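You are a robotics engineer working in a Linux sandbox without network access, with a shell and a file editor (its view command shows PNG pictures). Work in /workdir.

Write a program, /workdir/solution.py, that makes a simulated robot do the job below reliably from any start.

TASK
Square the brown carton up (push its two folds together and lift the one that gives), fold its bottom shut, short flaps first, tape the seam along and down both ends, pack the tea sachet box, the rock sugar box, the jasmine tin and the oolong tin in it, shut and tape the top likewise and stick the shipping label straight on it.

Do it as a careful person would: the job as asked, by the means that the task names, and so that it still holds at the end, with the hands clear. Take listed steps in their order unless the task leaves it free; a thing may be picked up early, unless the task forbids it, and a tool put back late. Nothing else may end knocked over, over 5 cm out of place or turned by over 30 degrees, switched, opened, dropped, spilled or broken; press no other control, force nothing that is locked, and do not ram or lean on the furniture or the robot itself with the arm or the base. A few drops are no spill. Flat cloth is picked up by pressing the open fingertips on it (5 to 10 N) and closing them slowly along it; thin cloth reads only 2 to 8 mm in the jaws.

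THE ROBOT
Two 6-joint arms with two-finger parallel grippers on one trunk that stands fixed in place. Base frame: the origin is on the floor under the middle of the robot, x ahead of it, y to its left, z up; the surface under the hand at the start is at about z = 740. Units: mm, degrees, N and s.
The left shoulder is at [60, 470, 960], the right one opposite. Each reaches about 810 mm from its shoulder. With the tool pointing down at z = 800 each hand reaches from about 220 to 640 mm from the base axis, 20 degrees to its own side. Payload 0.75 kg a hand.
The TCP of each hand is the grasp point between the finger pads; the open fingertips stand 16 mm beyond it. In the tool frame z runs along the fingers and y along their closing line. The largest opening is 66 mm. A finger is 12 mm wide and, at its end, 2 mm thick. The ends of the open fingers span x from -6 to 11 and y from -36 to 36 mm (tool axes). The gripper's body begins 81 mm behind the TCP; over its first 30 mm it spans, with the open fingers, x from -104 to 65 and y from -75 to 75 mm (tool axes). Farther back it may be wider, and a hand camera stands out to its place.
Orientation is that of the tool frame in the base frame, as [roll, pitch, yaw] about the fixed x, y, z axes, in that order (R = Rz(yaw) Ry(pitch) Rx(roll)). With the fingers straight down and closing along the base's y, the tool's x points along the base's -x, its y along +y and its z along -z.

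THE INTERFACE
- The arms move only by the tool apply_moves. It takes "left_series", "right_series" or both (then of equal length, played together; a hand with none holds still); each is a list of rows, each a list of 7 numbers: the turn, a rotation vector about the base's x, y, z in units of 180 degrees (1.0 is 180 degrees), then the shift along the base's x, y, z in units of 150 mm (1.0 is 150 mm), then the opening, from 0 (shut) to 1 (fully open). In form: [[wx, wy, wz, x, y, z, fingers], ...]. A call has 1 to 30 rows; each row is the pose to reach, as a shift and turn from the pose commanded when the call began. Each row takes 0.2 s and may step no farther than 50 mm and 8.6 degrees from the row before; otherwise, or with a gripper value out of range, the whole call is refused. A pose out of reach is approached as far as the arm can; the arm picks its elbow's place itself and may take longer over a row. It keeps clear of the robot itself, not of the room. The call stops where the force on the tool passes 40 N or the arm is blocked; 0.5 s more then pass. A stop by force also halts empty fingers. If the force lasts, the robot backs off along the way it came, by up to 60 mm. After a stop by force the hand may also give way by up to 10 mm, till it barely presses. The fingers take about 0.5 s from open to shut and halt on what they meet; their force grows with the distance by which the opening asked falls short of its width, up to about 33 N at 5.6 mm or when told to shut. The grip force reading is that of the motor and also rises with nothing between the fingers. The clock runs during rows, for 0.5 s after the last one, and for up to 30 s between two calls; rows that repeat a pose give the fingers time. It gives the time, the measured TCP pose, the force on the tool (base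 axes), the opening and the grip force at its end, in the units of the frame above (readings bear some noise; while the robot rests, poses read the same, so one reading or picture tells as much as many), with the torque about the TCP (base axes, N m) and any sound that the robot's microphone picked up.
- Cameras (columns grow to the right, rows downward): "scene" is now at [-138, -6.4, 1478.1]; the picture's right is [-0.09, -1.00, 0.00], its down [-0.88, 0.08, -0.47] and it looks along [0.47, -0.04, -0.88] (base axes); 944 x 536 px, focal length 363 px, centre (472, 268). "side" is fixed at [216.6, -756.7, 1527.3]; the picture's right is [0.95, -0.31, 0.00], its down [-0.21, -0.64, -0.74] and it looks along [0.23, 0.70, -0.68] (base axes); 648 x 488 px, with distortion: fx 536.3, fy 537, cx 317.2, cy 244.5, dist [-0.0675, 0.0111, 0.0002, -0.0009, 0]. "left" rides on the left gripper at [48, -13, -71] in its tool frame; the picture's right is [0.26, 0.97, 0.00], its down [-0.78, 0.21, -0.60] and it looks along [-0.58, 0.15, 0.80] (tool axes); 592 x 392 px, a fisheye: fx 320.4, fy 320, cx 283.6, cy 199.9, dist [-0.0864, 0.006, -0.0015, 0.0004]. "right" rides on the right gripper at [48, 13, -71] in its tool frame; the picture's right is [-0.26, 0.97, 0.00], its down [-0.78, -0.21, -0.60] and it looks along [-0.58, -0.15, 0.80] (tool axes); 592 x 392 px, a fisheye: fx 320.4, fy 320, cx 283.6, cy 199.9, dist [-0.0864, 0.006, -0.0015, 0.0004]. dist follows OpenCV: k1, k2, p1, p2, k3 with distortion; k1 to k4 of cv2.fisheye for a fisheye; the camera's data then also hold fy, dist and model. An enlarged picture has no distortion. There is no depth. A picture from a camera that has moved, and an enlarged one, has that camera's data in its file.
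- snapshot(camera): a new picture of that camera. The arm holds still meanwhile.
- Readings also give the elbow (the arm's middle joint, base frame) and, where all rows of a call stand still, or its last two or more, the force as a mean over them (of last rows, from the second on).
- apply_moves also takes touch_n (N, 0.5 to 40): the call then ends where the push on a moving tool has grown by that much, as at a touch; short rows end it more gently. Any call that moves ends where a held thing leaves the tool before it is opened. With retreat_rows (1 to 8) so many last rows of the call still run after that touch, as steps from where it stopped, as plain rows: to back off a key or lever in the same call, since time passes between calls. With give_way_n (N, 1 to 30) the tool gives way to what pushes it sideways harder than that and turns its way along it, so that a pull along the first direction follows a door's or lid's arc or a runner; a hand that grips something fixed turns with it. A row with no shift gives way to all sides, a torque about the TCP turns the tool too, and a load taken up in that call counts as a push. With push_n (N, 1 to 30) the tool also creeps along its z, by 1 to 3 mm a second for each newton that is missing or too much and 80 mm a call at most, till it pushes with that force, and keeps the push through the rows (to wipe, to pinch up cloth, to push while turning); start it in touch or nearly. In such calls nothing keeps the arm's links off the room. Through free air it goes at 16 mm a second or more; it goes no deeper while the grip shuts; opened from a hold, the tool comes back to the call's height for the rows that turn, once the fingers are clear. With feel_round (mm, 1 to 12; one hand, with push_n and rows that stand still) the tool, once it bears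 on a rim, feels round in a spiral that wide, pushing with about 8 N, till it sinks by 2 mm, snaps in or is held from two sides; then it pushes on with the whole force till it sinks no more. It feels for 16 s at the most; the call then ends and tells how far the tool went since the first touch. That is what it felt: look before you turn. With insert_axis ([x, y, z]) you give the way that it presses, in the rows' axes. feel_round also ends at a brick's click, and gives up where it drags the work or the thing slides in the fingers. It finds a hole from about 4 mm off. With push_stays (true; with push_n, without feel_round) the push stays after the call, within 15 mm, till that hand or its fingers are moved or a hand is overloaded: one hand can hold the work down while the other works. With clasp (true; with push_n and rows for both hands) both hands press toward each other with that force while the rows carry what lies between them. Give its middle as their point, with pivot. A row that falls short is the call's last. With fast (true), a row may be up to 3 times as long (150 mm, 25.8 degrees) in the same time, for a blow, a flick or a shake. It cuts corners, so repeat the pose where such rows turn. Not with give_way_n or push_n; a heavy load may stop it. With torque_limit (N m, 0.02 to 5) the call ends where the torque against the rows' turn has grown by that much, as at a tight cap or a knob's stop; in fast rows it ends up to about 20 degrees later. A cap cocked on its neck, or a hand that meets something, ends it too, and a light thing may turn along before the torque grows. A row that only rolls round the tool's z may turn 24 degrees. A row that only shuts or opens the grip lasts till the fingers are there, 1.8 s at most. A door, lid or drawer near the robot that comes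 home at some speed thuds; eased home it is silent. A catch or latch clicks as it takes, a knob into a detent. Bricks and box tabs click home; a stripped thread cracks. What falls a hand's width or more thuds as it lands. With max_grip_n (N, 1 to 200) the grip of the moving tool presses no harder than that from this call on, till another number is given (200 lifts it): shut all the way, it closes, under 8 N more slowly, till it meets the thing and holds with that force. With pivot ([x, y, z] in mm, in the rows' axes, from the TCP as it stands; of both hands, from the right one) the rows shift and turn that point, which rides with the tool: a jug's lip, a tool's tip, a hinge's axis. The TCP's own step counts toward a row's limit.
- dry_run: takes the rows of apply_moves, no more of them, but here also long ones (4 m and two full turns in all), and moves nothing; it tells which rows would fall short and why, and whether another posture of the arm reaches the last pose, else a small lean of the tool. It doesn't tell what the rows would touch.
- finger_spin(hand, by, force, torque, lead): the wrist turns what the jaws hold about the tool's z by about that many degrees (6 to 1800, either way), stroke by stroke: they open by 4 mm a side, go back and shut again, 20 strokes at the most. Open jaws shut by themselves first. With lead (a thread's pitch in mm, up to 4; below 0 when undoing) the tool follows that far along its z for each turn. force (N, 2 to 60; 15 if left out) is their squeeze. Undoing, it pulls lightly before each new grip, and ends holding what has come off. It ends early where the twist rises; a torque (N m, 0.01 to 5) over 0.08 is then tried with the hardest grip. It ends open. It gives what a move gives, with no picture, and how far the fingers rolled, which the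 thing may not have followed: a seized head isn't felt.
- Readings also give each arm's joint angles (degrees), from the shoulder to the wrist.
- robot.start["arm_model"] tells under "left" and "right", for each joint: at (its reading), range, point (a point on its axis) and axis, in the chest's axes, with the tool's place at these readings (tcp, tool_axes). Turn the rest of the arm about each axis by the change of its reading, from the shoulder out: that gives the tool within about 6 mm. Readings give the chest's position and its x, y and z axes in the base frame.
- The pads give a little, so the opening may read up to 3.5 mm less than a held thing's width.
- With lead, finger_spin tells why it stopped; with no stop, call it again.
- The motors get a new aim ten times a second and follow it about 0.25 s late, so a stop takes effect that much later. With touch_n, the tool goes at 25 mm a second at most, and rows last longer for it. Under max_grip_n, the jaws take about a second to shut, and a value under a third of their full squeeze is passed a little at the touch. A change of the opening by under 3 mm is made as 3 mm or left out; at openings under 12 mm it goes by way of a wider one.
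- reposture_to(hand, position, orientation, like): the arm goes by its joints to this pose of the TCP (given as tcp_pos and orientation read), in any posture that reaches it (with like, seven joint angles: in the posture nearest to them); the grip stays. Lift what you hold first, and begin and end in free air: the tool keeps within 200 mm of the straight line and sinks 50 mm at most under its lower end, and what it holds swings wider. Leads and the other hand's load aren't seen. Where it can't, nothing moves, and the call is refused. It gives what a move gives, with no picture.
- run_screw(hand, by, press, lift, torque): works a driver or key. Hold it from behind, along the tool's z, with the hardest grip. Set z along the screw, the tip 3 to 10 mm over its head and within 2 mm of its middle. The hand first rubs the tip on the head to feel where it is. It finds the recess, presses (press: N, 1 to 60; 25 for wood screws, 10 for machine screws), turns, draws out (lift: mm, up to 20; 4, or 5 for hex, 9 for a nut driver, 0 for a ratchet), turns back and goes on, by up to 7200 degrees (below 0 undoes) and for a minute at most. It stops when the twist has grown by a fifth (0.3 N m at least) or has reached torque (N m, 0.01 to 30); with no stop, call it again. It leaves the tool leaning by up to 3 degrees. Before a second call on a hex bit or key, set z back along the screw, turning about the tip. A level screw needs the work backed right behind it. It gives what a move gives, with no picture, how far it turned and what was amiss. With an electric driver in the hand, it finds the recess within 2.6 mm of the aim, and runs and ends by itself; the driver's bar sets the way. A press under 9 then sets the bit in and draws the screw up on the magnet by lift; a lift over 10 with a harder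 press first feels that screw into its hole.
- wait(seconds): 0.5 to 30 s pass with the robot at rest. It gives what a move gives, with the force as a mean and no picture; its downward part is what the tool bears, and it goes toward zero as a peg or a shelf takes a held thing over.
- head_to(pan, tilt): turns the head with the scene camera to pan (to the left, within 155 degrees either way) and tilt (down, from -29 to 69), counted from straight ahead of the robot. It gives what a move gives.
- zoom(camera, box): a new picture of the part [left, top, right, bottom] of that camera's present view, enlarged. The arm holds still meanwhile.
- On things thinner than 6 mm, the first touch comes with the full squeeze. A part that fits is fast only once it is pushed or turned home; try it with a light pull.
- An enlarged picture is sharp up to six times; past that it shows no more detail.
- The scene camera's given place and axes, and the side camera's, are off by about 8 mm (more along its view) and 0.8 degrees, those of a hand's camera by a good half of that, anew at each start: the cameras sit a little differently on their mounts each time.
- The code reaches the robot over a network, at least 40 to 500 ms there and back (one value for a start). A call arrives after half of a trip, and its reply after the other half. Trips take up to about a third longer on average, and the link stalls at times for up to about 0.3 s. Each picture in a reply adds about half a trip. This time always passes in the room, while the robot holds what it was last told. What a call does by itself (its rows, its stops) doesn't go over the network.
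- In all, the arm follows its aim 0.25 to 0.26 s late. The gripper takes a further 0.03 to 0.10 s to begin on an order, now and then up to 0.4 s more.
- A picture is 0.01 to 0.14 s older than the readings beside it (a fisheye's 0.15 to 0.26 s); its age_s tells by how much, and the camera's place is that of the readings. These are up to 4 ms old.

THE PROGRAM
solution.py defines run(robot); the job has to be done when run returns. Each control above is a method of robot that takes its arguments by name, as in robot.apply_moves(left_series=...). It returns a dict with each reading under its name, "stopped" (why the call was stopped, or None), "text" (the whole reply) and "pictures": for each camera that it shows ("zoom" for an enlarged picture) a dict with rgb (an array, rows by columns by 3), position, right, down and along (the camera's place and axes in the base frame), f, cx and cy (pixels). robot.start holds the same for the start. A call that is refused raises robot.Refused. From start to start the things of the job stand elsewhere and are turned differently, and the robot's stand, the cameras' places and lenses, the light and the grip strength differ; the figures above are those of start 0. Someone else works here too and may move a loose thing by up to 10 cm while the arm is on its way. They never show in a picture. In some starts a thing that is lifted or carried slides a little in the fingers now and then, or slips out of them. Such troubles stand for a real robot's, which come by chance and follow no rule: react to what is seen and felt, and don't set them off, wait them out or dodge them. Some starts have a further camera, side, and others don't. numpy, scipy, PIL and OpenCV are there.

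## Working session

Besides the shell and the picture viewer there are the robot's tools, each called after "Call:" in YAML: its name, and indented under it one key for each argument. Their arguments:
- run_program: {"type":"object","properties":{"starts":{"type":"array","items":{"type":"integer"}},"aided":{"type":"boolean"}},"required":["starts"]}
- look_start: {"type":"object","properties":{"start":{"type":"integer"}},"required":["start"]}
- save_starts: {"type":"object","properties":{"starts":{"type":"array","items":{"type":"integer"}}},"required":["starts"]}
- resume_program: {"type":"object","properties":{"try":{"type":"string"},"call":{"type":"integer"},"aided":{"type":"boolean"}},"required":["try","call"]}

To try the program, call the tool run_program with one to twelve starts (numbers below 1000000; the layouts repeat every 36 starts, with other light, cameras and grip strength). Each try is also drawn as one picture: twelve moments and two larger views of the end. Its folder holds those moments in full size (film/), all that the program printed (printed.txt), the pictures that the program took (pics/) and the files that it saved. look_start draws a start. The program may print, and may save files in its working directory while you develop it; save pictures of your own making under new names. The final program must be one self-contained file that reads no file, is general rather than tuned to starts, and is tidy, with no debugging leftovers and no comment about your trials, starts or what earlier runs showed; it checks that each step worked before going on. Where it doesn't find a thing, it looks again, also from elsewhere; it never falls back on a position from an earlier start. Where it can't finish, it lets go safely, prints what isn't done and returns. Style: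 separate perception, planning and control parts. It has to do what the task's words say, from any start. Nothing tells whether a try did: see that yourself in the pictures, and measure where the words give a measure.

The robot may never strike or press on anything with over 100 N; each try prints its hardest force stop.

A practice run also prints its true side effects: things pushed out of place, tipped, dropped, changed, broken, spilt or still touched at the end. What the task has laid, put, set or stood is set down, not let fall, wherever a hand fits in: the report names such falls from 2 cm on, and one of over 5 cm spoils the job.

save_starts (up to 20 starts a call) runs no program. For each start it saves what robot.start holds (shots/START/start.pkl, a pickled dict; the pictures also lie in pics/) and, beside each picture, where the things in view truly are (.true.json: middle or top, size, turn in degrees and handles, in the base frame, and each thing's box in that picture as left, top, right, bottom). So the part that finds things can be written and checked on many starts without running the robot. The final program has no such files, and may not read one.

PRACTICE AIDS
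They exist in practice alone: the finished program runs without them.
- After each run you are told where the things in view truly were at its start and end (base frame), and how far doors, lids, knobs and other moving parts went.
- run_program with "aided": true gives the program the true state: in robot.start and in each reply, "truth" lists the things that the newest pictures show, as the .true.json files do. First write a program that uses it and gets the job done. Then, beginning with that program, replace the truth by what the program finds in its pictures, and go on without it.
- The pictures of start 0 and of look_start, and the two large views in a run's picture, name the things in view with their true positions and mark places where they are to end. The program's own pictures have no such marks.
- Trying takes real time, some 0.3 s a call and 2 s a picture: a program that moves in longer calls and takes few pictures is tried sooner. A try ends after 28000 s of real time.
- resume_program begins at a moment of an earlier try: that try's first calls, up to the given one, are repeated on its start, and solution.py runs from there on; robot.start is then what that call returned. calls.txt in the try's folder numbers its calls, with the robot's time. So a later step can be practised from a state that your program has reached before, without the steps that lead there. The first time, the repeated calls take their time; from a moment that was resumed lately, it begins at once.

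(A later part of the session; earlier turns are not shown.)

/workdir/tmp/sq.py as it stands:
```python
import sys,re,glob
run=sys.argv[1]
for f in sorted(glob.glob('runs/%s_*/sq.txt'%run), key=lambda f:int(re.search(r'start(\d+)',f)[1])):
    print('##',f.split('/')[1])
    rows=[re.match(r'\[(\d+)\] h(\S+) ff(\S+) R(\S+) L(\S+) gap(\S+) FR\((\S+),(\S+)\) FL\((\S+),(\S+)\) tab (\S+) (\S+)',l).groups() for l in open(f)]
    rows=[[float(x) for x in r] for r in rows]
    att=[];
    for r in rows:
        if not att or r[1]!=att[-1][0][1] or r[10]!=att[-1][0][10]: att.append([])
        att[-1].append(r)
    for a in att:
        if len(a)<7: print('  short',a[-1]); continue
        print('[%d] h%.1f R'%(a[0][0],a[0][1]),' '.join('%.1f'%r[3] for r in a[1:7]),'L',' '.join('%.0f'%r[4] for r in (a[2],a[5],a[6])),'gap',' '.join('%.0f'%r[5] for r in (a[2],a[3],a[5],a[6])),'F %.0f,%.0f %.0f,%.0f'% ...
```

```bash
cd /workdir && cat src/f_room.py; cat src/z_dev.py
```

```text
# ======================================================================================
# Planning: free ways through the room
# ======================================================================================

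# Balls (x, y, z, radius) that cover a finger, reckoned from its pad, and the rest of the left hand.
FINGER_BALLS = vec((0, 2, 11, 6), (0, 4, 1, 8), (-1, 6, -12, 11), (-2, 10, -30, 16), (-3, 15, -54, 21))
HAND_BALLS = vec(*[(-5, y, -91, 25) for y in (-58, -29, 0, 29, 58)], (-90, 0, -117, 34), (-50, 0, -115, 26),
                 (49, -13, -80, 20), (32, 0, -110, 20), (-6, 0, -135, 36), (-3, 0, -168, 36))
NO_BALLS = np.zeros((0, 4))
JOINT_LEVERS = np.radians([500, 550, 450, 150, 220, 130])
PARKED = vec(0, -25, 112, 0, 90, 0)
MARGIN = 25


def arm_balls(hand, q, opening, load=NO_BALLS):
    """Balls that cover the forearm, the hand and what it holds."""
    points, _, p, R = arm_chain(hand, q)
    finger = FINGER_BALLS + vec(0, opening / 2, 0, 0)
    own = np.vstack([finger, finger * vec(1, -1, 1, 1), HAND_BALLS * vec(1, OUTWARD[hand], 1, 1), load])
    own[:, :3] = p + own[:, :3] @ R.T
    return np.vstack([own, np.column_stack([np.linspace(points[2], points[3], 7), np.full(7, 40)])])


def cover(blocks):
    """Balls that cover these blocks."""
    balls = []
    for part in blocks:
        cell = np.clip(part.half.min(), 14, 24)
        counts = np.ceil(part.half / cell).astype(int)
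        radius = 0.8 * np.linalg.norm(part.half / counts)
        balls += [(*(part.p + part.R @ (((2 * vec(*index) + 1) / counts - 1) * part.half)), radius)
                  for index in np.ndindex(*counts)]
    return vec(*balls)


class Space:
    """Where one arm can be: clear of these blocks and of the other arm's balls."""

    def __init__(self, hand, blocks, other=NO_BALLS, load=NO_BALLS):
        self.hand, self.blocks, self.other, self.load = hand, stacked(blocks), other, load

    def clearance(self, q, opening):
        balls = arm_balls(self.hand, q, opening, self.load)
        apart = np.linalg.norm(balls[:, None, :3] - self.other[:, :3], axis=2) - balls[:, 3:] - self.other[:, 3]
        return min((self.blocks.distance(balls[:, :3]) - balls[:, 3]).min(), apart.min(initial=np.inf))

    def route(self, start, end, opening):
        """Postures that lead from start to end; near these two, the way may be as narrow as it is there."""
        ends = [(q, self.clearance(q, opening) - 2) for q in (start, end)]

        def free(q):
            needed = min(MARGIN, *[gap + 0.1 * np.abs(q - at) @ JOINT_LEVERS for at, gap in ends])
            return self.clearance(q, opening) >= needed

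        def advance(a, b):
            """How far the straight way from a to b is free."""
            for q in np.linspace(a, b, int(np.abs(b - a) @ JOINT_LEVERS / 22) + 2)[1:]:
                if not free(q):
                    break
                a = q
            return a

        def joined(a, b):
            return np.allclose(advance(a, b), b)

        chance = np.random.default_rng(0)
        trees, aim = ([[start]], [[end]]), start
        for turn in range(400):
            reached = []
            for tree in trees:
                branch = min(tree, key=lambda path: np.abs(path[-1] - aim) @ JOINT_LEVERS)
                tip = advance(branch[-1], aim)
                reached.append(branch + [tip])
                if abs(tip[4]) > STRAIGHT_WRIST:
                    tree.append(reached[-1])
            if all(np.allclose(path[-1], aim) for path in reached):
                return shortened(reached[0][:-1] + reached[1][::-1], joined)
            aim = chance.dirichlet((1, 1, 0.6)) @ vec(start, end, PARKED)
            aim = np.clip(aim + chance.normal(size=6) * vec(8, 10, 10, 14, 14, 20) * (1 + turn / 60),
                          JOINT_LOW + 8, np.minimum(JOINT_HIGH - 8, vec(180, 180, 145, 180, 180, 180)))
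            aim[4] = np.copysign(max(abs(aim[4]), STRAIGHT_WRIST + 4), aim[4])
        raise Unreachable(f'no free way for the {self.hand} arm')


def shortened(path, joined):
    short, index = [path[0]], 0
    while index < len(path) - 1:
        index = next(k for k in range(len(path) - 1, index, -1) if k == index + 1 or joined(path[index], path[k]))
        short.append(path[index])
    return short


def tracks(hand, goals):
    """The runs of postures in which the arm can follow these goals, each with the room that its joints keep."""
    first = goals[0]._replace(opening=goals[0].opening or 0)
    fine = [first] + cut({hand: first}, {hand: goals[1:]}, 20, 5)[hand]
    for q in postures(hand, first.p, first.R):
        run = []
        for goal in fine:
            q = next_posture(hand, goal.p, goal.R, q)
            if q is None:
                break
            run.append(q)
        else:
            run = np.array(run)
            room = min((run - JOINT_LOW).min(), (JOINT_HIGH - run).min(), np.abs(run[:, 4]).min() / 2,
                       (run[:, 2].min() - 24) / 2, 150 - run[:, 2].max())
            yield list(zip(run, fine)), room


# Goals that one hand is to follow, the balls of its load, and the side to which its wrist must bend (0 for either).
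Way = namedtuple('Way', 'hand goals load bend', defaults=(NO_BALLS, 0))


def each_hand(*pairs):
    return [Way(hand, [pair[hand] for pair in pairs]) for hand in HANDS]


def rate(way, blocks):
    """How well the arm can follow the way, from 0 (not at all) to 1, and the posture in which to begin."""
    space, best = Space(way.hand, blocks, load=way.load), (0, None)
    for run, room in tracks(way.hand, way.goals):
        if run[0][0][4] * way.bend >= 0 and room > 0:
            gap = min(space.clearance(q, goal.opening) for q, goal in run[::-2])
            score = min(room / 8, (gap + 4) / 16, 1)
            if score > best[0]:
                best = score, run[0][0]
    return best


def rate_all(ways, blocks, to_beat=0):
    """How well the worst of the ways can be followed."""
    worst = 1
    for way in ways:
        worst = min(worst, rate(way, blocks)[0])
        if worst <= to_beat:
            break
    return worst


def choose(options, ways_for, blocks, enough=0.99):
    """The first of the options whose ways are good enough, else the best one."""
    best, chosen = 0, None
    for option in options:
        score = rate_all(ways_for(option), blocks, best)
        if score > best:
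            best, chosen = score, option
        if best >= enough:
            break
    if not best:
        raise Unreachable('there is no room for the arms')
    return chosen


# ---------------------------------------------------------------- dev harness
import sys, pickle, glob, json, os, time, traceback
np.set_printoptions(precision=1, suppress=True, linewidth=200)
def iv(v): return '(' + ','.join('%.0f' % x for x in v) + ')'
class Spy:
    """wraps the robot: counts calls, keeps the truth"""
    def __init__(s, robot, n=0):
        s.r = robot; s.start = robot.start; s.Refused = robot.Refused; s.n = n; s.last = robot.start; s.truth = {}; s.fresh = set(); s.tf = (0, np.zeros(3)); s.note(robot.start)
    def note(s, r):
        if 'truth' in r:
            s.fresh = {t['name'] for t in r['truth']}; s.truth.update({t['name']: t for t in r['truth']})
    def __getattr__(s, name):
        def f(**kw):
            try: r = getattr(s.r, name)(**kw)
            except s.Refused as e: print('   !! [%d] REFUSED %s %s' % (s.n, name, str(e)[:200])); raise
            s.n += 1; s.last = r; s.note(r)
            for l in r.get('text', '').split('\n'):
                if l.strip() and not 'joints allow' in l and not l.startswith(('heard: rip' * ('roll' not in VERB) or 'time_s', 'time_s', 'left_', 'right_', 'chest', 'head pan', 'stopped in', 'truth', 'stops so far')) and name in ('apply_moves', 'wait'): print('   !! [%d]' % s.n, l[:200]) if l != 'heard: rip' else print('~', end='')
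            if r.get('stopped'): print('   !! [%d] STOP' % s.n, str(r['stopped'])[:110])
            return r
        return f
SPY = JOB = None
def angs():
    return ' '.join(sorted(''.join(w[0] for w in n.split()[2:]).upper() + ':%.0f' % t['now'] for n, t in SPY.truth.items() if 'now' in t and n in SPY.fresh and 'carton' in n))
def tf(p): return rot(Z, SPY.tf[0]) @ vec(*p) + SPY.tf[1]
TRUE = {GUN: 'red tape gun', FEEDER: 'shipping label', CARTON: 'brown carton'}
def versus(name, thing):
    t = SPY.truth.get(TRUE.get(name, name))
    if not t or TRUE.get(name, name) not in SPY.fresh: return angs() if name == CARTON else ''
    c, yaw = tf(t['centre']), t['yaw'] + SPY.tf[0]
    if isinstance(thing, Box):
        l = np.linalg.solve(np.column_stack([thing.along, thing.across, Z]), c - thing.at()); return 'err%s y%.1f %s' % (iv((l[0], l[1] - 76.75 * np.sign(l[1]))), wrap(yaw - thing.yaw, 180), angs())
    if isinstance(thing, Tube): return 'err%s y%.1f %s' % (iv(c[:2] - thing[:2]), wrap(yaw + 90 - thing.yaw), angs()[:14] if not is_flat(thing) else '')
    return 'err%s y%.0f t%d' % (iv((c - thing.p)[:2 if name == FEEDER else 3]), 0 if 'tin' in name else wrap(yaw - heading(thing.R[:, 0]), 90), t['tilt'])
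def short(thing): return iv(thing) if isinstance(thing, (Box, Tube)) else iv(thing.p) + ('TIP' if abs(thing.R[2, 2]) < .9 else '')
LASTFIT = [None]
_sound = sound
def sound(found, length):
    LASTFIT[0] = found; return _sound(found, length)
def fitq(): f = LASTFIT[0]; return '%.2f/%d' % (f.share, f.length) if f else '-'
VERB = set()
def wrapm(cls, name, after):
    old = getattr(cls, name)
    def new(self, *a, **k):
        r = old(self, *a, **k); after(self, r, *a, **k); return r
    new.__name__ = name; setattr(cls, name, new)
def _note(self, r, name, pictures, *a):
    v = versus(name, self.world[name]) if r else ''
    big = r and name != CARTON and v and max(abs(float(x)) for x in v[4:v.index(')')].split(',')) > 4
    if not r or big or name == CARTON or 'see' in VERB: print('  [%d] see %s %s %s n%d %s' % (SPY.n, name[:9], short(self.world[name]) if r else 'NONE', fitq(), len(pictures), v))
wrapm(Crew, 'note', _note)
def rep(m, tag='', hands=HANDS):
    if tag in ('roll', 'swing_gun'):
        k = m[RIGHT]; b = JOB.world[CARTON]; A = np.array([b.along, b.across, Z])
        return print('  [%d] %s at%s miss%s ff%.0f F%s w%.1f %s' % (SPY.n, tag[:4], iv(b._replace(skew=0).local(k.at(k.goal.point))), iv(A @ k.miss(k.goal.point)), np.linalg.norm(k.goal.force), iv(A @ k.force), k.opening, roller_truth()))
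    print('  [%d] %s' % (SPY.n, tag) + ''.join(' | %s p%s miss%s r%.0f F%s w%.1f' % (h[0], iv(k.at(TIP)), iv(k.miss(k.goal.point)), np.linalg.norm(turn_of(k.goal.R @ k.R.T)), iv(k.force), k.opening) for h in hands for k in [m[h]]))
def _move(self, r, ways, *a, **k):
    f = sys._getframe(2); names = []
    while f: names.append(f.f_code.co_name); f = f.f_back
    mine = [n for n in names if hasattr(Job, n)]
    if mine and mine[0] in VERB: rep(self, mine[0], list(ways))
    if mine and mine[0] == 'push_folds':
        f = sys._getframe(2)
        while f.f_code.co_name != 'push_folds': f = f.f_back
        v = f.f_locals
        if 'height' in v:
            L, R = self[LEFT], self[RIGHT]; e = v['left']
            print('[%d] h%.1f ff%.0f R%.1f L%.1f gap%.1f FR%s FL%s %s' % (SPY.n, v['height'], np.linalg.norm(R.goal.force), R.at(TOE)[2] - v['table'][RIGHT], L.at(TOE)[2] - v['table'][LEFT], (L.at(TOE) - R.at(TOE)) @ e,
                  iv((R.force @ e, R.force[2])), iv((L.force @ e, L.force[2])), 'tab %.1f %.1f' % (v['table'][RIGHT], v['table'][LEFT])), file=open('sq.txt', 'a'))
    if mine and mine[0] in ('roll', 'swing_gun') and 'roll' not in VERB:
        o = sys.stdout; sys.stdout = open('roll.txt', 'a'); print(' '.join(self.sounds[-2:]), len(self.sounds), end=''); rep(self, mine[0]); sys.stdout.close(); sys.stdout = o
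    elif mine and mine[0] != 'push_folds':
        o = sys.stdout; sys.stdout = open('moves.txt', 'a'); rep(self, '<'.join(mine[:2]), list(ways)); sys.stdout.close(); sys.stdout = o
wrapm(Motion, 'move', _move)
def true_gun():
    k = JOB.motion[RIGHT]; t = SPY.truth.get('red tape gun')
    if not t or 'red tape gun' not in SPY.fresh or RIGHT not in JOB.held: return None
    c = tf(t['centre']); d = unit(tf(t['handles'][0]) - c); R0 = k.R @ JOB.held[RIGHT][1].R
    def res(v):
        R = turned_by(v) @ R0; x = R[:, 0]
        return np.r_[(R @ unit(vec(-93.5, -17.8, 0)) - d) * 57 / 0.5, (np.degrees(np.arccos(R[2, 2])) - t['tilt']) / 0.35, wrap(heading(x) - t['yaw'] - SPY.tf[0]) * np.hypot(x[0], x[1]) / 0.35, v / 8]
    return Pose(c, turned_by(optimize.least_squares(res, np.zeros(3)).x) @ R0)
def true_box():
    b = JOB.world[CARTON]; t = SPY.truth['brown carton']; w = [v['now'] for n, v in SPY.truth.items() if n.endswith(('left wall', 'right wall')) and n in SPY.fresh]
    yaw = b.yaw + wrap(t['yaw'] + SPY.tf[0] - b.yaw, 180); b = b._replace(yaw=yaw, skew=w[0] - 90 if w else b.skew); c = tf(t['centre'])
    c = c - b.across * 76.75 * np.sign((c - b.at()) @ b.across); return b._replace(x=c[0], y=c[1])
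def roller_truth():
    g = true_gun()
    if g is None: return ''
    b = true_box(); l = np.linalg.solve(np.column_stack([b.along, b.across, Z]), g.at(*GUN_ROLLER) - b.at()); a = -g.R[:, 2]
    return 'TRUE %s g%.0f ax %.0f,%.0f' % (iv(l), atan2(-g.R[2, 0], -g.R[:, 0] @ b.along) % 360, wrap(heading(a) - heading(b.across)), np.degrees(np.arcsin(a[2])))
def _gauge(self, held):
    k = self.motion[RIGHT]; g = true_gun(); o = ''
    if g: o = 'true roller err%s turn%s' % (iv(k.R.T @ (g.at(*GUN_ROLLER) - k.at(held.at(*GUN_ROLLER)))), iv(k.R.T @ turn_of(g.R @ (k.R @ held.R).T)))
    print('  [%d] gauge p%s turn%s %s %s' % (SPY.n, iv(held.p - GUN_HELD.p), iv(turn_of(held.R @ GUN_HELD.R.T)), fitq(), o))
wrapm(Job, 'gauge_gun', _gauge)
_tape_shown = tape_shown
def tape_shown(picture, box, end):
    r = _tape_shown(picture, box, end); a = np.arange(-62, 63, 2)
    st = [(end * 113.5, up) for up in range(-90, 0, 2)] if end else [(x, 0) for x in range(-110, 111, 2)]
    v, = picture.sample(vec(*[[box.at(s, y, u) for y in a] for s, u in st]), 'tape'); t = v > np.median(v[:, np.abs(a) > 36], axis=1, keepdims=True) + 0.07; ok = t.sum(1) > 14
    print('  [%d] tape end %d: %s length %d, across %s' % (SPY.n, end, r, 2 * ok.sum(), iv([a[row].mean() for row in t[ok][::max(ok.sum() // 3, 1)]]))); savepic('tape%d_%d' % (SPY.n, end), picture.view); return r
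_find_label = find_label
def find_label(pictures, guess, loose):
    r = _find_label(pictures, guess, loose); t = SPY.truth.get('shipping label'); b = JOB.world[CARTON]; savepic('label%d' % SPY.n, pictures[-1].view)
    print('  [%d] label %s %s | true %s' % (SPY.n, r and '%s y%.1f t%.0f' % (iv(b.local(r.p)), wrap(heading(r.R[:, 1]) - 90 - b.yaw), np.degrees(np.arccos(r.R[2, 2]))), fitq(), t and '%s y%.1f t%d' % (iv(b.local(tf(t['centre']))), wrap(t['yaw'] + SPY.tf[0] - b.yaw, 90), t['tilt']))); return r
def _survey(self, r):
    P = [(vec(*(t[:2] if n == CARTON else t.p[:2])), vec(*SPY.truth[TRUE.get(n, n)]['centre'][:2])) for n, t in self.world.items() if TRUE.get(n, n) in SPY.truth and n != LEAFLET]
    if len(P) > 3:
        A, B = map(np.array, zip(*P)); a, b = A - A.mean(0), B - B.mean(0); th = atan2(np.sum(b[:, 0] * a[:, 1] - b[:, 1] * a[:, 0]), np.sum(a * b))
        SPY.tf = th, flat(A.mean(0) - rot(Z, th)[:2, :2] @ B.mean(0))
    c = self.sight.calibration; c.shots, c.marks, c.pairs = [], [], []
wrapm(Crew, 'survey', _survey)
_withdraw = Job.withdraw
def withdraw(self):
    e = sys.exc_info()[1]
    if e: print('  [%d] TROUBLE %s @ %s' % (SPY.n, str(e)[:100], ' '.join('%s:%d' % (f.name, f.lineno) for f in traceback.extract_tb(e.__traceback__) if hasattr(Job, f.name)))); rep(self.motion)
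    if e and 'do not give' not in str(e):
        try: savepic('trouble%d' % SPY.n, self.sight.enlarged(vec(380, -40, 800), 330).view)
        except Exception as x: print('no pic', x)
    if e and 'does not stick' in str(e):
        global BEFORE_END, UP_END, OVER_EDGE
        BEFORE_END = (-170, 80, 110), (-150, -50, 140), (-135, -55, 140); UP_END = [(-AT_END, up, 140) for up in (-55, -46, -32, -18, -5)]; OVER_EDGE = (-127, 12, 130), (-119, 23, 110), (-102, 22, 90)
    _withdraw(self)
Job.withdraw = withdraw
def savepic(name, v): cv2.imwrite(name + '.png', v.rgb[..., ::-1])
class _Pk(pickle.Pickler):
    def persistent_id(s, o):
        if isinstance(o, Spy): return ('spy',)
        if isinstance(o, type) and globals().get(o.__name__) is o and o.__module__ == __name__: return ('cls', o.__name__)
    def reducer_override(s, o):
        c = type(o)
        if globals().get(c.__name__) is c and c.__module__ == __name__ and not isinstance(o, Spy):
            if isinstance(o, tuple): return c, tuple(o)
            if isinstance(o, dict): return c, (dict(o), o.table)
            return object.__new__, (c,), o.__dict__
        return NotImplemented
class _Up(pickle.Unpickler):
    def persistent_load(s, i): return SPY if i[0] == 'spy' else globals()[i[1]]
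def keep(index):
    _Pk(open('ck%d.pkl' % SPY.n, 'wb')).dump((JOB, index, SPY.truth, SPY.tf))
def begin(robot, src=None):
    global SPY, JOB
    sys.stdout = open('log.txt', 'w', buffering=1); SPY = Spy(robot, src[1] if src else 0); index = 0
    if src:
        fs = glob.glob('/workdir/runs/%03d_%s/ck%d.pkl' % (src[0], src[2] if len(src) > 2 else '*', src[1]))
        JOB, index, truth, SPY.tf = _Up(open(fs[0], 'rb')).load(); truth.update(SPY.truth); SPY.truth = truth
        c = JOB.world.get(CARTON)
        if isinstance(c, Box) and c.skew > 100: JOB.world[CARTON] = c._replace(skew=0, rim=c.skew)
    else: JOB = Job(SPY)
    return index
def play(robot, src=None, last=99, verb='', tries=4):
    VERB.update(verb.split()); first = begin(robot, src)
    for index, (name, step) in list(enumerate(JOB.steps()))[first:last + 1]:
        t0 = time.process_time()
        try: JOB.persist(step, tries)
        except Trouble as e: print('GAVE UP', name, e); return False
        except Exception: traceback.print_exc(file=sys.stdout); return False
        keep(index + 1); print('== %d %s done, ck %d, t %.0f cpu %.0f' % (index, name, SPY.n, SPY.last.get('time_s', 0), time.process_time() - t0))
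    return True
def sidepic(p, r=90, name=None):
    global SIDECAM
    if 'SIDECAM' not in globals(): SIDECAM = SPY.snapshot(camera='side')['pictures']['side']
    c = SIDECAM; d = p - vec(*c['position']); z = d @ vec(*c['along']); u, v = c['cx'] + c['f'] * (d @ vec(*c['right'])) / z, c['cy'] + c['f'] * (d @ vec(*c['down'])) / z; k = c['f'] * r / z
    rgb = SPY.zoom(camera='side', box=[u - k * 1.2, v - k, u + k * 1.2, v + k])['pictures']['zoom']['rgb']; cv2.imwrite((name or 'side%d' % SPY.n) + '.png', np.asarray(rgb)[..., ::-1])
```

```bash
cd /workdir && cat src/d_shapes.py src/e_seek.py; cat go.sh tmp/ed.py tmp/w.py
```

```text
# ======================================================================================
# Perception: the shapes of the things
# ======================================================================================

CARTON, GUN, FEEDER, LEAFLET, LABEL = 'carton', 'tape gun', 'label feeder', 'leaflet', 'label'
Kind = namedtuple('Kind', 'half paint round')
TEA, SUGAR, JASMINE, OOLONG = 'tea sachet box', 'rock sugar box', 'jasmine tin', 'oolong tin'
GOODS = {TEA: Kind(vec(55, 27.5, 21), 'purple', False), SUGAR: Kind(vec(47.5, 25, 18), 'yellow', False),
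         JASMINE: Kind(vec(27.5, 27.5, 21), 'green', True), OOLONG: Kind(vec(27.5, 27.5, 21), 'red', True)}

# The tape gun lies on its side, with x toward its nose and z up.
GUN_HEIGHT = 29.0
GUN_ROLLER, GUN_NOSE = vec(141.5, -50.5, 0), vec(141.5, -50.5, -GUN_HEIGHT)
GUN_PARTS = [block((-14, -42.5, -24), (91, 62.5, 24), 'orange', round=True),
             block((-150.5, -27.5, -14.5), (-24, -8.5, 14.5), 'red'),
             block((129.5, -62.5, -26), (153.5, -38.5, 26), round=True)]

# The feeder's x is the way that its label points, away from the end that stands out.
LABEL_HALF, LABEL_HEIGHT = vec(57, 38, 0.3), 75.0
FEEDER_PARTS = [block((-24, -59, 0), (84, 59, 73), 'dark'),
                Block(Z * LABEL_HEIGHT, np.eye(3), LABEL_HALF, 'white')]

LONG, SHORT, WALL, FLAP, BOARD = 223.5, 153.5, 101.0, 75.0, 3.5
ON_FLAPS, UPRIGHT = TABLE + 177, TABLE + 104  # the height of the long flaps' creases
FLOOR = TABLE + 8
FLAT = 1.0  # how far the flat carton is opened

TABLE_TOP = block((100, -900, 600), (1100, 900, TABLE + 2 * BOARD))
STAND = [block((-400, -700, TABLE + 25), (PLATFORM_EDGE, 700, PLATFORM_TOP)),
         *[block(shoulder(hand) - vec(85, 85, 130), shoulder(hand) + vec(85, 85, 50), round=True) for hand in HANDS]]


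def placed(pose, parts):
    return [pose.place(part) for part in parts]


def lying(x, y, yaw, z=TABLE):
    return Pose(vec(x, y, z), rot(Z, yaw))


def attitudes(kind):
    """The ways in which one of the goods can lie, the upright one first."""
    return [np.eye(3), rot(X, 90)] + ([] if kind.round else [rot(Y, 90)])


def resting(kind, attitude, x, y, yaw, floor=TABLE):
    return Block(vec(x, y, floor + np.abs(attitude[2]) @ kind.half), rot(Z, yaw) @ attitude, *kind)


def panel(start, end, middle, half):
    """A board from start to end that reaches to both sides along middle."""
    return Block((start + end) / 2, frame(np.cross(end - start, middle), end - start),
                 vec(np.linalg.norm(end - start) / 2, half, BOARD / 2), 'card')


class Tube(namedtuple('Tube', 'x y yaw opened')):
    """The carton lying on a long wall with its flaps out. Flat, it reaches out to the right of that wall."""

    @property
    def left(self):
        return toward(self.yaw + 90)

    def at(self, left, up=0):
        return vec(self.x, self.y, TABLE + up) + self.left * left

    def folds(self):
        return {LEFT: self.at(110), RIGHT: self.at(-110 - 150 * cos(self.opened), 150 * sin(self.opened))}

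    def pose(self):
        """Its middle, with x to the left, y up and z from the bottom flaps to the top ones."""
        return Pose(self.at(-75 * cos(self.opened), BOARD + 75 * sin(self.opened)), frame(toward(self.yaw), self.left))

    def blocks(self):
        lean = -self.left * cos(self.opened) + Z * sin(self.opened)
        corners = [self.at(110, BOARD), self.at(-110, BOARD)]
        corners += [corners[1] + 150 * lean, corners[0] + 150 * lean]
        parts = []
        for a, b in zip(corners, corners[1:] + corners[:1]):
            inset, out = 2 * unit(b - a), np.cross(toward(self.yaw), unit(b - a)) * BOARD / 2
            parts.append(panel(a + inset + out, b - inset + out, toward(self.yaw), WALL / 2 + FLAP))
        return parts


def is_flat(thing):
    return isinstance(thing, Tube) and thing.opened == FLAT


class Box(namedtuple('Box', 'x y yaw left right far near skew rim', defaults=(0, 0, 0, 0, 0, ON_FLAPS))):
    """The standing carton: its middle, its seam's heading, how far each upper flap is folded in,
    how far its corners are out of square, and its height."""

    @property
    def along(self):
        return toward(self.yaw)

    @property
    def across(self):
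        return toward(self.yaw - 90 + self.skew)

    @property
    def flaps(self):
        return vec(*self[3:7])

    def at(self, along=0, across=0, up=0):
        """A point reckoned from the middle of the shut top: toward the left end, toward the far side, and up."""
        return vec(self.x, self.y, self.rim + 2 + up) + self.along * along + self.across * across

    def local(self, point):
        return np.array([self.along, self.across, Z]) @ (point - self.at())

    def on_long_flap(self, hand, angle, reach, off=0, along=0):
        """A point off the outer face of the long flap on a hand's side (the far one is the left hand's)."""
        out = SHORT / 2 - reach * sin(angle) + off * cos(angle)
        return self.at(along, OUTWARD[hand] * out, reach * cos(angle) + off * sin(angle) - 2)

    def folded(self, left, right, far, near):
        return self._replace(left=left, right=right, far=far, near=near)

    def creases(self):
        """For each flap, the middle of its crease and the axis that it folds in about."""
        return [(self.at(LONG / 2, 0, -6), self.across), (self.at(-LONG / 2, 0, -6), -self.across),
                (self.at(0, SHORT / 2, -2), -self.along), (self.at(0, -SHORT / 2, -2), self.along)]

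    def blocks(self):
        """The four walls, then their flaps."""
        walls, flaps = [], []
        for (crease, side), width, angle in zip(self.creases(), (SHORT, SHORT, LONG, LONG), self.flaps):
            walls.append(panel(at_height(crease, TABLE), crease, side, (width + BOARD) / 2))
            flaps.append(panel(crease, crease + FLAP * rot(side, angle) @ Z, side, (width - BOARD) / 2 - 1))
        return walls + flaps


# ======================================================================================
# Perception: finding the things
# ======================================================================================

FREE = 60, 60, 40  # the spread of a position and a heading that are hardly known


def sound(found, length):
    return found is not None and found.share > 0.45 and found.length > length


def find_table(picture):
    """The outline of the table's top."""
    x, y = np.mgrid[200:900:10, -1000:800:10]
    white = picture.sample(np.stack([x, y, np.full(x.shape, TABLE)], axis=-1), 'white')[0] > 0.5
    labels = ndimage.label(ndimage.binary_opening(white, iterations=2))[0]
    top = labels == np.bincount(labels[labels > 0]).argmax()
    return cv2.convexHull(np.column_stack([x[top], y[top]]).astype(np.float32))


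def find_leaflet(cloud):
    """The leaflet and the room behind it, from the landmarks that lie in one steep plane."""
    points = cloud[(np.abs(cloud - vec(700, 0, 900)) < vec(250, 600, 110)).all(axis=1)]
    if len(points) < 40:
        return None
    chance, face = np.random.default_rng(0), points[:0]
    for a, b, c in chance.choice(points, (200, 3)):
        normal = unit(np.cross(b - a, c - a) + 1e-9)
        near = points[np.abs((points - a) @ normal) < 5]
        face = near if len(near) > len(face) and abs(normal[0]) > 0.6 else face
    if len(face) < 30:
        return None
    middle = face.mean(axis=0)
    normal = np.linalg.svd(face - middle, full_matrices=False)[2][2]
    R = frame(-normal * np.sign(normal[0]), Z)
    sides = np.percentile((face - middle) @ R[:, 1], (1, 99))
    middle += R[:, 1] * sides.mean() + R[:, 0] * (TABLE + 133 - middle[2]) / R[2, 0] - R[:, 2] * 60
    return Block(middle, R, vec(145, max(430 - np.ptp(sides) / 2, 215), 60))


def find_good(kind, pictures, spots, floor, screens, guess=None):
    """One of the goods, near its guessed place or else at one of the spots; floor(point) is what it may rest on."""
    def tried(attitude, spot, yaws):
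        def shape(values):
            return [resting(kind, attitude, *values)]
        starts = [(*spot[:2], yaw, floor(spot)) for yaw in yaws]
        found = best_fit(shape, starts, (*FREE, 1), pictures, 20, screens)
        return found, shape(found.values)[0]

    if guess is not None:
        ahead = guess.R[:, np.abs(guess.R[2, :2]).argmin()]
        found, good = tried(rot(Z, -heading(ahead)) @ guess.R, guess.p, [heading(ahead)])
        if sound(found, 120) and found.share > 0.6:
            return good
    options = []
    for spot in spots:
        for rank, attitude in enumerate(attitudes(kind)):
            found, good = tried(attitude, spot, [0] if kind.round and not rank else range(0, 180, 30))
            if sound(found, 70):
                options.append((merit(found) * (0.65 if rank else 1), good))
    return max(options, key=lambda option: option[0])[1] if options else None


def from_guess(shape, guess, starts, spread, pictures, screens, reach=30):
    """The fit from the guess if that is a good one, else the best one from the starts."""
    fits = [fit(shape, guess, spread, pictures, (20, 12, 8, 5, 4, 3), screens)] if guess is not None else []
    if starts and not (fits and fits[0].share > 0.7):
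        fits.append(best_fit(shape, starts, spread, pictures, reach, screens))
    return max(fits, key=merit, default=None)


def find_pose(parts, height, pictures, guess, spots, screens):
    """The pose of a thing of these parts that lies at this height; its first part may be at one of the spots."""
    found = from_guess(lambda values: placed(lying(*values, height), parts),
                       guess and (*guess.p[:2], heading(guess.R[:, 0])), around(spots, parts[0].p), FREE, pictures, screens)
    return lying(*found.values, height) if sound(found, 250) else None


def around(spots, point):
    """Starts for a fit, with any heading, that put a thing's point at one of the spots."""
    return [(*(spot - rot(Z, yaw) @ point)[:2], yaw) for spot in spots for yaw in range(0, 360, 30)]


def find_tube(pictures, guess, spots, screens, loose):
    """The lying carton; loose is how uncertain its opening is."""
    if guess is None:
        starts = [(*start, FLAT) for start in around(spots, vec(0, -75, 0))]
    else:
        openings = [guess.opened] if loose < 12 else [FLAT, 20, 45, 65, 85]
        starts = [(*place, guess.yaw, opened) for opened in openings
                  for place in [guess[:2]] + [(spot + guess.left * 75 * cos(opened))[:2] for spot in spots]]
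    found = from_guess(lambda values: Tube(*values).blocks(), guess, starts, (*FREE, loose), pictures, screens, 40)
    if found is not None and found.values[3] < 12:
        found = fit(lambda values: Tube(*values, FLAT).blocks(), found.values[:3], FREE, pictures, (12, 6, 4, 3), screens)
    return Tube(*[*found.values, FLAT][:4]) if sound(found, 400) else None


def flap_evidence(box, side, pictures, screens):
    """How well the outline of one flap matches the pictures."""
    blocks, total = box.blocks(), 0
    for picture in pictures:
        line = outline(blocks, picture.view.position, screens, only=4 + side)
        if line is not None and len(line.part):
            _, clear, in_view = edges_near(line, blocks, picture, 4)
            total += np.sum((clear - 0.45) * in_view * (line.own[:, 0] > -0.8))
    return total


def find_box(pictures, guess, spots, screens, loose):
    """The standing carton, near the guess or at one of the spots; loose is how uncertain each flap is."""
    def shape(values):
        return Box(*values, guess.rim).blocks()

    def flaps_sought(box):
        for side in np.flatnonzero(loose > 12):
            angles = np.arange(-2, 2.01, 7 / loose[side]) * loose[side] + guess.flaps[side]
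            options = [box._replace(**{box._fields[3 + side]: angle}) for angle in angles if -100 < angle < 125]
            box = max(options, key=lambda option: flap_evidence(option, side, pictures, screens)
                      - ((option.flaps[side] - guess.flaps[side]) / loose[side]) ** 2)
        return box

    loose = np.broadcast_to(vec(*np.atleast_1d(loose)), 4)
    shear = 5 if guess.rim == ON_FLAPS and min(guess.left, guess.right) < 45 else 1.5
    starts = [(*spot[:2], guess.yaw + turn, *guess[3:-1]) for spot in spots for turn in range(-60, 61, 30)]
    found = from_guess(shape, guess[:-1], starts, (*FREE, *np.minimum(loose, 12), shear), pictures, screens)
    if loose.max() > 12:
        box = flaps_sought(Box(*found.values, guess.rim))
        found = fit(shape, box[:-1], (*FREE, *np.minimum(loose, 8), shear), pictures, (12, 8, 5, 4, 3), screens)
    return Box(*found.values, guess.rim) if sound(found, 350) else None


def find_gun_in_hand(pictures, tool, guess, screens):
    """The gun's pose in the axes of the tool that holds it."""
    def held(values):
        turn = turned_by(values[3:])
        return Pose(turn @ guess.p + values[:3], turn @ guess.R)

    found = max((fit(lambda values: placed(tool.place(held(values)), GUN_PARTS), (0, 0, 0, 0, swing, 0),
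                     (8, 1, 8, 4, 9, 2), pictures, (24, 16, 10, 6, 4, 3), screens) for swing in (0, -12, 12)), key=merit)
    return held(found.values) if sound(found, 200) else None


def find_label(pictures, guess, loose):
    """The label near its guessed pose; loose is how uncertain its sag is."""
    def shape(values):
        x, y, turn, sag = values
        end, swing = guess.p - guess.R[:, 0] * LABEL_HALF[0], rot(Z, turn) @ rot(guess.R[:, 1], sag)
        return [guess._replace(p=end + vec(x, y, 0) + swing @ (guess.p - end), R=swing @ guess.R)]

    found = best_fit(shape, [(0, 0, turn, 0) for turn in (0, -15, 15)], (15, 15, 15, loose), pictures, 24)
    return shape(found.values)[0] if sound(found, 120) else None


def tape_shown(picture, box, end):
    """Whether the picture shows tape down an end of the carton (1 or -1), or all along its seam (0)."""
    stations = [(end * (LONG + BOARD) / 2, up) for up in range(-28, -11, 4)] if end else [(x, 0) for x in range(-96, 97, 8)]
    across = np.arange(-62, 63, 4)
    look, = picture.sample(vec(*[[box.at(along, y, up) for y in across] for along, up in stations]), 'tape')
    tape = look > np.median(look[:, np.abs(across) > 36], axis=1, keepdims=True) + 0.07
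    return np.mean(tape.sum(axis=1) > 7 if end else tape[:, np.abs(across) == 6].all(axis=1)) > 0.75


class Sight:
    """Takes pictures and corrects them by the calibration."""

    def __init__(self, motion):
        self.motion = motion
        self.calibration = Calibration()
        self.whites = {}
        self.overview = None

    def shot(self, hand=None):
        camera = hand or 'scene'
        self.motion.rest(0.5)
        view = View(self.motion.call('snapshot', camera=camera)['pictures'][camera])
        if hand is None:
            self.overview = Shot(view, None, None)
            return self.overview
        return Shot(view, hand, self.motion[hand].q - self.motion[hand].offsets)

    def enlarged(self, point, half):
        """The head camera's picture of what lies within half of the point."""
        view = self.calibration.corrected(self.overview)
        middle, radius = view.project(point), view.focal * half / np.linalg.norm(point - view.position)
        box = np.r_[np.clip(middle - radius, 0, view.size - 20), np.clip(middle + radius, 20, view.size)]
        reply = self.motion.call('zoom', camera='scene', box=box.astype(int).tolist())
        return Shot(View(reply['pictures']['zoom']), None, None)

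    def balance(self):
        """Takes each camera's white from how the table looked to it."""
        for hand in (None, *HANDS):
            colours = [table_colour(self.calibration.corrected(shot)) for shot in self.calibration.shots if shot.hand == hand]
            self.whites[hand] = np.median([colour for colour in colours if colour is not None], axis=0)

    def picture(self, shot):
        return Picture(self.calibration.corrected(shot), self.whites[shot.hand])

    def pictures(self, point, half, hands=()):
        return [self.picture(shot) for shot in (*map(self.shot, hands), self.enlarged(point, half))]


class World(dict):
    """Where the things that lie about were last seen, by their names."""

    def __init__(self, things, table=None):
        super().__init__(things)
        self.table = table

    def parts(self, name):
        if name == CARTON:
            return self[name].blocks()
        return placed(self[name], {GUN: GUN_PARTS, FEEDER: FEEDER_PARTS}[name]) if name in (GUN, FEEDER) else [self[name]]

    def blocks(self, *without):
        """What stands in the way; the flat carton counts as part of the table."""
        return STAND + [part for name in self if name not in without and not is_flat(self[name]) for part in self.parts(name)]

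    def corners(self, name):
        return np.vstack([part.corners() for part in self.parts(name)])

    def inland(self, point):
        """How far a point lies from the table's edges."""
        return cv2.pointPolygonTest(self.table, (float(point[0]), float(point[1])), True)

    def in_box(self, point):
        box = self.get(CARTON)
        return isinstance(box, Box) and (np.abs(box.local(point)[:2]) < vec(LONG, SHORT) / 2).all()

    def floor(self, point):
        """The height of what a thing at this point would rest on."""
        carton = self.get(CARTON)
        if is_flat(carton) and (np.abs(carton.pose().inverse().at(*point)) < vec(185, np.inf, 125)).all():
            return TABLE + 2 * BOARD
        return FLOOR if self.in_box(point) else TABLE

    def spots(self, name, pictures, paint, height, least):
        """Up to three places on the table that show this paint and aren't taken by the gun."""
        taken = self.parts(GUN) if GUN in self and name != GUN else []
        found = []
        for spot in (spot for picture in pictures for spot in picture.patches(paint, TABLE + height, least)):
            if (spot[0] > 100 and self.inland(vec(max(spot[0], 300), spot[1])) > -20
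                    and all(part.distance(spot) > 25 for part in taken)
                    and all(np.linalg.norm(spot - other) > 30 for other in found)):
                found.append(spot)
        return found[:3]

    def seek(self, name, pictures, loose):
        """The thing as the pictures show it, or None; loose is how uncertain the carton's folds are."""
        guess, screens = self.get(name), self.blocks(name)
        if name in GOODS:
            spots = self.spots(name, pictures, GOODS[name].paint, 25, 400)
            return find_good(GOODS[name], pictures, spots, self.floor, screens, guess)
        if name == GUN:
            spots = self.spots(name, pictures, 'orange', 40, 2500)
            return find_pose(GUN_PARTS, TABLE + GUN_HEIGHT, pictures, guess, spots, screens)
        if name == FEEDER:
            return find_pose(FEEDER_PARTS, TABLE, pictures, guess, self.spots(name, pictures, 'dark', 50, 3000), screens)
        height = self.corners(name)[:, 2].mean() - TABLE if guess else BOARD
        spots = self.spots(name, pictures[-1:], 'card', height, 12000)[:1]
        return (find_box if isinstance(guess, Box) else find_tube)(pictures, guess, spots, screens, loose)
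#!/bin/bash
# usage: go.sh "args of play"  -> dev solution.py
echo "def run(robot): play(robot, $1)" > tmp/run.py; ./bld.sh tmp/run.py
def sub(f, a, b, n=1):
    import glob
    f = glob.glob('/workdir/src/' + f + '*')[0]
    s = open(f).read(); assert s.count(a) >= 1, (f, a); assert n == 0 or s.count(a) == n, (f, a, s.count(a)); open(f, 'w').write(s.replace(a, b))
import sys, glob, pickle, time, numpy as np
for f in sorted(glob.glob('/workdir/src/[a-y]_*.py')): exec(compile(open(f).read(), f, 'exec'))
np.set_printoptions(precision=0, suppress=True, linewidth=200)
def iv(v): return '(' + ','.join('%.0f' % x for x in v) + ')'
WORLDS = pickle.load(open('/workdir/tmp/worlds.pkl', 'rb'))
def world(s):
    w = WORLDS[s]
    return World({LEAFLET: Block(*w['leaf']) if w['leaf'] else Block(vec(770, 40, 843), frame(vec(-cos(30), 0, sin(30)), Z), vec(145, 250, 60)), GUN: lying(*w['gun'], 769), FEEDER: lying(*w['feeder'])}, w['table'])
def why(way, blocks):
    out = []
    sp = Space(way.hand, blocks, load=way.load)
    for run, room in tracks(way.hand, way.goals):
        if run[0][0][4] * way.bend < 0: continue
        gaps = [sp.clearance(q, g.opening) for q, g in run]; k = int(np.argmin(gaps)); b = arm_balls(way.hand, run[k][0], run[k][1].opening, way.load)
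        who = int(np.argmin([(p.distance(b[:, :3]) - b[:, 3]).min() for p in blocks]))
        out.append('room %.0f gap %.0f@%d/%d blk%d' % (room, gaps[k], k, len(run), who))
    return way.hand[0] + ': ' + (' | '.join(out) or 'no track')
```

```bash
cd /workdir && python3 tmp/sq.py 098 | head -120; sed -n 280,296p src/i_job.py
```

```text
## 098_start0
[238] h7.5 R 8.5 6.9 8.1 11.6 13.5 63.9 L -0 15 16 gap 373 362 324 308 F -2,-2 1,-2 tab 746.6 
[247] h6.5 R 7.6 6.9 7.5 9.1 11.9 63.4 L -0 14 15 gap 377 367 333 312 F 0,-2 1,-2 tab 746.6 
[256] h8.5 R 8.2 7.4 8.1 10.1 13.9 64.4 L -0 15 16 gap 380 369 337 317 F 0,-3 -1,-2 tab 746.6 
[265] h7.0 R 6.8 7.1 8.8 13.1 15.2 64.9 L -0 15 16 gap 380 362 320 315 F -1,-1 -0,-2 tab 746.6 
[274] h5.5 R 6.8 6.1 7.1 8.1 10.6 62.9 L -0 14 15 gap 383 369 339 318 F 1,-2 -0,-3 tab 746.6 
[283] h9.5 R 8.8 8.8 11.1 14.0 17.6 67.3 L -0 13 14 gap 383 365 326 316 F -2,0 1,-2 tab 746.6 
[326] h7.5 R 8.7 7.9 8.5 8.6 13.6 68.1 L -0 13 14 gap 372 362 328 306 F -1,-2 1,-2 tab 747.0 
[335] h6.5 R 7.0 6.0 7.6 10.4 13.7 65.1 L -0 13 14 gap 375 362 328 309 F -0,-2 1,-2 tab 747.0 
[344] h8.5 R 9.4 8.7 13.3 17.1 20.3 68.7 L -0 12 13 gap 374 352 313 307 F -1,0 1,-1 tab 747.0 
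[353] h7.0 R 6.6 5.3 7.1 8.6 14.1 66.8 L -0 11 13 gap 377 362 324 307 F -0,-1 0,-3 tab 747.0 
[362] h5.5 R 6.2 5.0 8.3 12.9 16.7 66.8 L -0 9 11 gap 377 362 318 310 F -0,-1 -0,-2 tab 747.0 
[371] h9.5 R 9.5 8.9 9.6 12.1 16.7 71.4 L -0 10 11 gap 380 367 334 312 F -0,-2 -1,-3 tab 747.0 
[445] h7.5 R 10.3 8.6 10.1 12.8 14.9 64.9 L -0 17 18 gap 371 358 323 305 F -1,-2 -0,-1 tab 746.8 
[454] h6.5 R 5.8 5.2 6.0 6.1 6.7 62.6 L -0 2 2 gap 371 362 361 348 F -21,-1 20,-2 tab 746.8 OK
## 098_start2
[288] h7.5 R 8.8 7.8 11.5 12.6 14.8 64.1 L -0 20 21 gap 368 349 310 302 F -1,-0 -0,-2 tab 741.9 
[297] h6.5 R 5.1 4.0 4.5 5.7 6.5 61.3 L -0 1 1 gap 369 360 359 347 F -23,0 23,-4 tab 741.9 OK
## 098_start3
[159] h7.5 R 10.1 9.8 13.6 18.9 24.0 81.2 L -0 3 4 gap 371 352 307 291 F -0,-2 0,-3 tab 745.3 
[168] h6.5 R 7.7 7.5 8.6 16.9 24.0 76.9 L -0 3 3 gap 375 360 317 296 F -2,-2 -0,-3 tab 745.3 
[177] h8.5 R 8.7 8.0 9.6 16.4 24.1 80.9 L -0 4 5 gap 379 362 318 298 F -0,-2 -2,-2 tab 745.3 
[186] h7.0 R 7.2 7.2 8.5 17.6 25.6 78.9 L -0 2 4 gap 382 367 323 302 F -0,-2 -0,-3 tab 745.3 
[195] h5.5 R 5.3 5.9 7.4 14.3 21.1 77.9 L -0 3 4 gap 386 370 326 304 F -1,-1 0,-1 tab 745.3 
[204] h9.5 R 10.7 9.8 13.0 18.1 26.4 82.9 L -0 2 3 gap 389 369 324 307 F 2,-2 -1,-2 tab 745.3 
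[319] h7.5 R 7.7 7.5 8.8 15.2 21.6 78.2 L -0 4 5 gap 372 363 307 291 F -1,-2 1,-2 tab 745.2 
[328] h6.5 R 7.3 7.3 8.5 16.1 23.0 76.0 L -0 5 7 gap 373 359 314 293 F -1,-2 -0,-2 tab 745.2 
[337] h8.5 R 7.7 7.8 10.1 18.2 25.1 78.2 L 0 4 5 gap 376 358 315 293 F -0,-2 1,-2 tab 745.2 
[346] h7.0 R 7.6 7.4 8.8 14.9 21.6 76.3 L 0 3 4 gap 378 361 319 297 F -0,-2 -0,-2 tab 745.2 
[355] h5.5 R 6.9 7.0 8.5 16.7 23.9 76.5 L 0 3 4 gap 380 366 321 299 F -1,-2 -1,-2 tab 745.2 
[364] h9.5 R 9.9 9.6 11.0 17.5 24.8 81.8 L -0 3 4 gap 383 366 323 302 F 0,-3 -0,-2 tab 745.2 
## 098_start4
[209] h7.5 R 8.2 6.8 7.4 8.9 11.9 65.8 L -0 16 17 gap 371 361 328 307 F -2,-1 1,-2 tab 746.5 
  short [219.0, 6.5, 0.0, 6.5, -0.2, 391.8, -0.0, 2.0, 7.0, 12.0, 746.5, 745.9]
[259] h7.5 R 7.2 7.0 7.7 10.4 13.2 67.0 L 0 15 16 gap 374 362 330 312 F -1,-0 0,-2 tab 746.3 
  short [269.0, 6.5, 0.0, 6.6, 0.1, 396.1, -2.0, 2.0, 10.0, 15.0, 746.3, 745.6]
[307] h7.5 R 8.5 7.9 8.6 13.7 16.5 67.3 L -0 16 17 gap 369 361 316 304 F -1,-1 1,-1 tab 746.3 
  short [317.0, 6.5, 0.0, 7.7, -0.3, 390.6, -0.0, 2.0, 11.0, 19.0, 746.3, 746.1]
## 098_start6
[231] h7.5 R 8.7 6.8 6.1 6.6 7.3 61.7 L -0 1 2 gap 365 363 362 350 F -35,2 32,-3 tab 743.1 OK
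## 098_start15
[263] h7.5 R 8.6 7.6 8.0 10.1 13.6 65.3 L -0 18 19 gap 370 363 325 305 F -0,-2 -0,-2 tab 744.4 
[272] h6.5 R 6.9 6.2 6.7 7.1 7.7 63.2 L -0 1 15 gap 373 364 363 310 F -20,-1 19,-3 tab 744.4 
[281] h8.5 R 10.2 9.4 12.1 16.5 19.5 67.2 L -0 14 15 gap 374 354 314 308 F -1,0 1,-1 tab 744.4 
[290] h7.0 R 4.3 4.3 7.4 8.7 13.8 64.3 L -0 12 13 gap 376 363 322 310 F -1,0 0,-2 tab 744.4 
[299] h5.5 R 5.9 5.5 6.1 7.2 7.5 64.8 L -0 3 14 gap 378 366 363 310 F -20,-2 18,-3 tab 744.4 
[308] h9.5 R 11.1 10.4 14.6 17.3 22.4 70.0 L -0 11 12 gap 377 354 314 308 F -2,0 -0,-3 tab 744.4 
[354] h7.5 R 4.6 4.1 5.2 7.1 7.5 62.2 L -0 1 2 gap 370 363 362 350 F -27,2 24,-3 tab 744.5 OK
## 098_start21
[237] h7.5 R 9.7 8.4 8.8 13.6 16.7 64.8 L 0 17 18 gap 366 362 309 300 F -2,-0 -1,-2 tab 743.7 
[246] h6.5 R 7.0 5.5 5.2 5.6 6.3 62.1 L -0 1 2 gap 367 362 360 348 F -23,0 22,-3 tab 743.7 OK
## 098_start26
[169] h7.5 R 8.0 8.2 7.7 9.2 10.2 66.9 L -0 0 2 gap 364 364 362 348 F -35,2 34,-2 tab 746.9 OK
## 098_start29
[219] h7.5 R 9.2 8.7 9.7 13.0 14.0 64.5 L -0 17 18 gap 369 355 317 301 F -1,-1 0,-2 tab 742.6 
[228] h6.5 R 8.4 6.5 7.7 11.0 14.3 62.6 L -0 18 18 gap 366 350 304 297 F 0,-1 0,-2 tab 742.6 
[237] h8.5 R 8.9 8.4 9.4 12.8 15.9 66.5 L -0 16 18 gap 364 346 307 296 F -1,0 1,-2 tab 742.6 
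[246] h7.0 R 5.7 6.3 6.4 8.1 11.1 64.1 L -0 15 16 gap 363 356 319 299 F -0,-2 0,-2 tab 742.6 
[255] h5.5 R 6.9 7.0 8.7 12.5 14.2 64.3 L -0 14 16 gap 360 342 303 292 F -0,-1 0,-2 tab 742.6 
[264] h9.5 R 10.1 9.7 11.0 14.0 16.3 69.3 L -0 15 16 gap 358 340 303 290 F -1,-1 1,-2 tab 742.6 
[311] h7.5 R 6.4 4.9 5.7 5.7 5.8 62.8 L 0 2 3 gap 371 365 365 351 F -23,-2 24,-2 tab 742.3 OK
## 098_start30
[258] h7.5 R 10.9 9.6 11.0 14.2 15.7 64.7 L -0 18 19 gap 368 357 321 306 F 1,-0 0,-2 tab 740.5 
[267] h6.5 R 7.3 7.0 7.5 8.6 10.2 62.4 L -0 1 1 gap 366 363 362 350 F -30,3 28,-2 tab 740.5 OK
## 098_start31
[200] h7.5 R 9.0 9.7 11.5 14.6 17.4 64.7 L -0 15 16 gap 370 355 312 305 F -2,-1 -1,-2 tab 744.1 
[209] h6.5 R 6.6 6.1 8.4 11.0 12.6 61.3 L -0 13 14 gap 372 357 320 307 F -1,0 -0,-2 tab 744.1 
[218] h8.5 R 7.7 7.5 8.3 10.7 13.2 63.5 L -1 12 13 gap 373 360 324 309 F -1,-2 -0,-2 tab 744.1 
[227] h7.0 R 8.2 7.6 8.6 11.2 13.5 64.8 L -0 13 15 gap 375 361 324 309 F -0,-1 1,-2 tab 744.1 
[236] h5.5 R 5.4 5.8 6.6 8.0 10.4 62.3 L -0 13 14 gap 378 367 331 311 F -1,-0 -0,-3 tab 744.1 
[245] h9.5 R 10.1 9.4 11.1 13.7 17.2 67.7 L -1 11 13 gap 380 363 326 314 F -1,-1 0,-3 tab 744.1 
[291] h7.5 R 8.6 8.1 8.9 12.0 14.7 65.7 L -1 14 15 gap 371 363 318 304 F -0,-0 -1,-3 tab 744.0 
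[300] h6.5 R 7.2 7.0 7.4 8.8 10.6 63.2 L -1 14 15 gap 373 360 327 308 F -0,-2 -0,-2 tab 744.0 
[309] h8.5 R 9.6 7.9 9.2 11.6 15.2 65.9 L -0 13 15 gap 374 360 322 308 F 1,-1 0,-3 tab 744.0 
[318] h7.0 R 7.2 6.7 8.2 10.5 13.7 64.9 L -0 13 14 gap 375 363 325 309 F -2,-1 -0,-2 tab 744.0 
[327] h5.5 R 5.1 5.2 7.2 8.7 15.2 63.9 L -1 12 13 gap 376 363 317 309 F -1,-1 1,-3 tab 744.0 
[336] h9.5 R 9.8 9.4 13.0 17.2 20.2 68.6 L -0 11 12 gap 377 357 317 311 F -1,-1 -1,-1 tab 744.0 
[380] h7.5 R 8.4 8.7 12.1 15.5 19.5 67.5 L -0 14 16 gap 370 353 309 302 F -1,-0 -1,-2 tab 744.4 
[389] h6.5 R 5.7 5.5 7.7 10.7 14.3 65.5 L -0 12 13 gap 372 356 319 306 F -1,-1 -0,-2 tab 744.4 
[398] h8.5 R 8.3 7.7 10.0 14.4 16.9 68.6 L -0 12 14 gap 372 358 315 304 F -1,-2 0,-2 tab 744.4 
[407] h7.0 R 6.3 6.6 8.3 11.9 14.4 66.7 L -0 11 12 gap 375 359 323 308 F -0,-1 0,-2 tab 744.4 
[416] h5.5 R 5.8 5.4 6.8 7.0 9.0 65.6 L -0 3 13 gap 376 363 358 308 F -9,4 7,1 tab 744.4 
[425] h9.5 R 9.9 9.0 10.9 14.3 16.8 71.2 L -0 10 11 gap 378 364 329 312 F -0,-1 -0,-2 tab 744.4 
## 098_start34
[216] h7.5 R 8.8 8.1 8.3 8.6 9.2 64.3 L -0 1 1 gap 370 365 364 350 F -23,-1 22,-3 tab 744.5 OK
        return place

    def turn_over(self):
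        self.clear_table()
        if self.inspect().rim == UPRIGHT:
            return
        spots = (340, 320, 300, 280), (-20, 0, 20, 45, 70), (90, 78, 66)
        end = choose(places(self.world[CARTON], *spots), lambda end: flipping_ways(end._replace(x=340, y=0), end),
                     self.world.blocks(CARTON), 0.85)
        self.bring_carton(lambda box: flipping_ways(box, end), FLIP_PLACES)
        self.approach(CARTON, lambda: [None], lambda _: flipping_ways(self.world[CARTON], end))
        motion, start = self.motion, self.world[CARTON]
        try:
            motion.together(flipping(start, 90, 25, up=20), flipping(start, 90, 20))
            motion.settle(*HANDS)
            motion.together(flipping(start, 90), flipping(start, 90, 0, 8), step=5, free=False)
            motion.together(*turning_over(start, end, 8), flipping(end, -90, 0, 8), step=14, turn=5, free=False)
```

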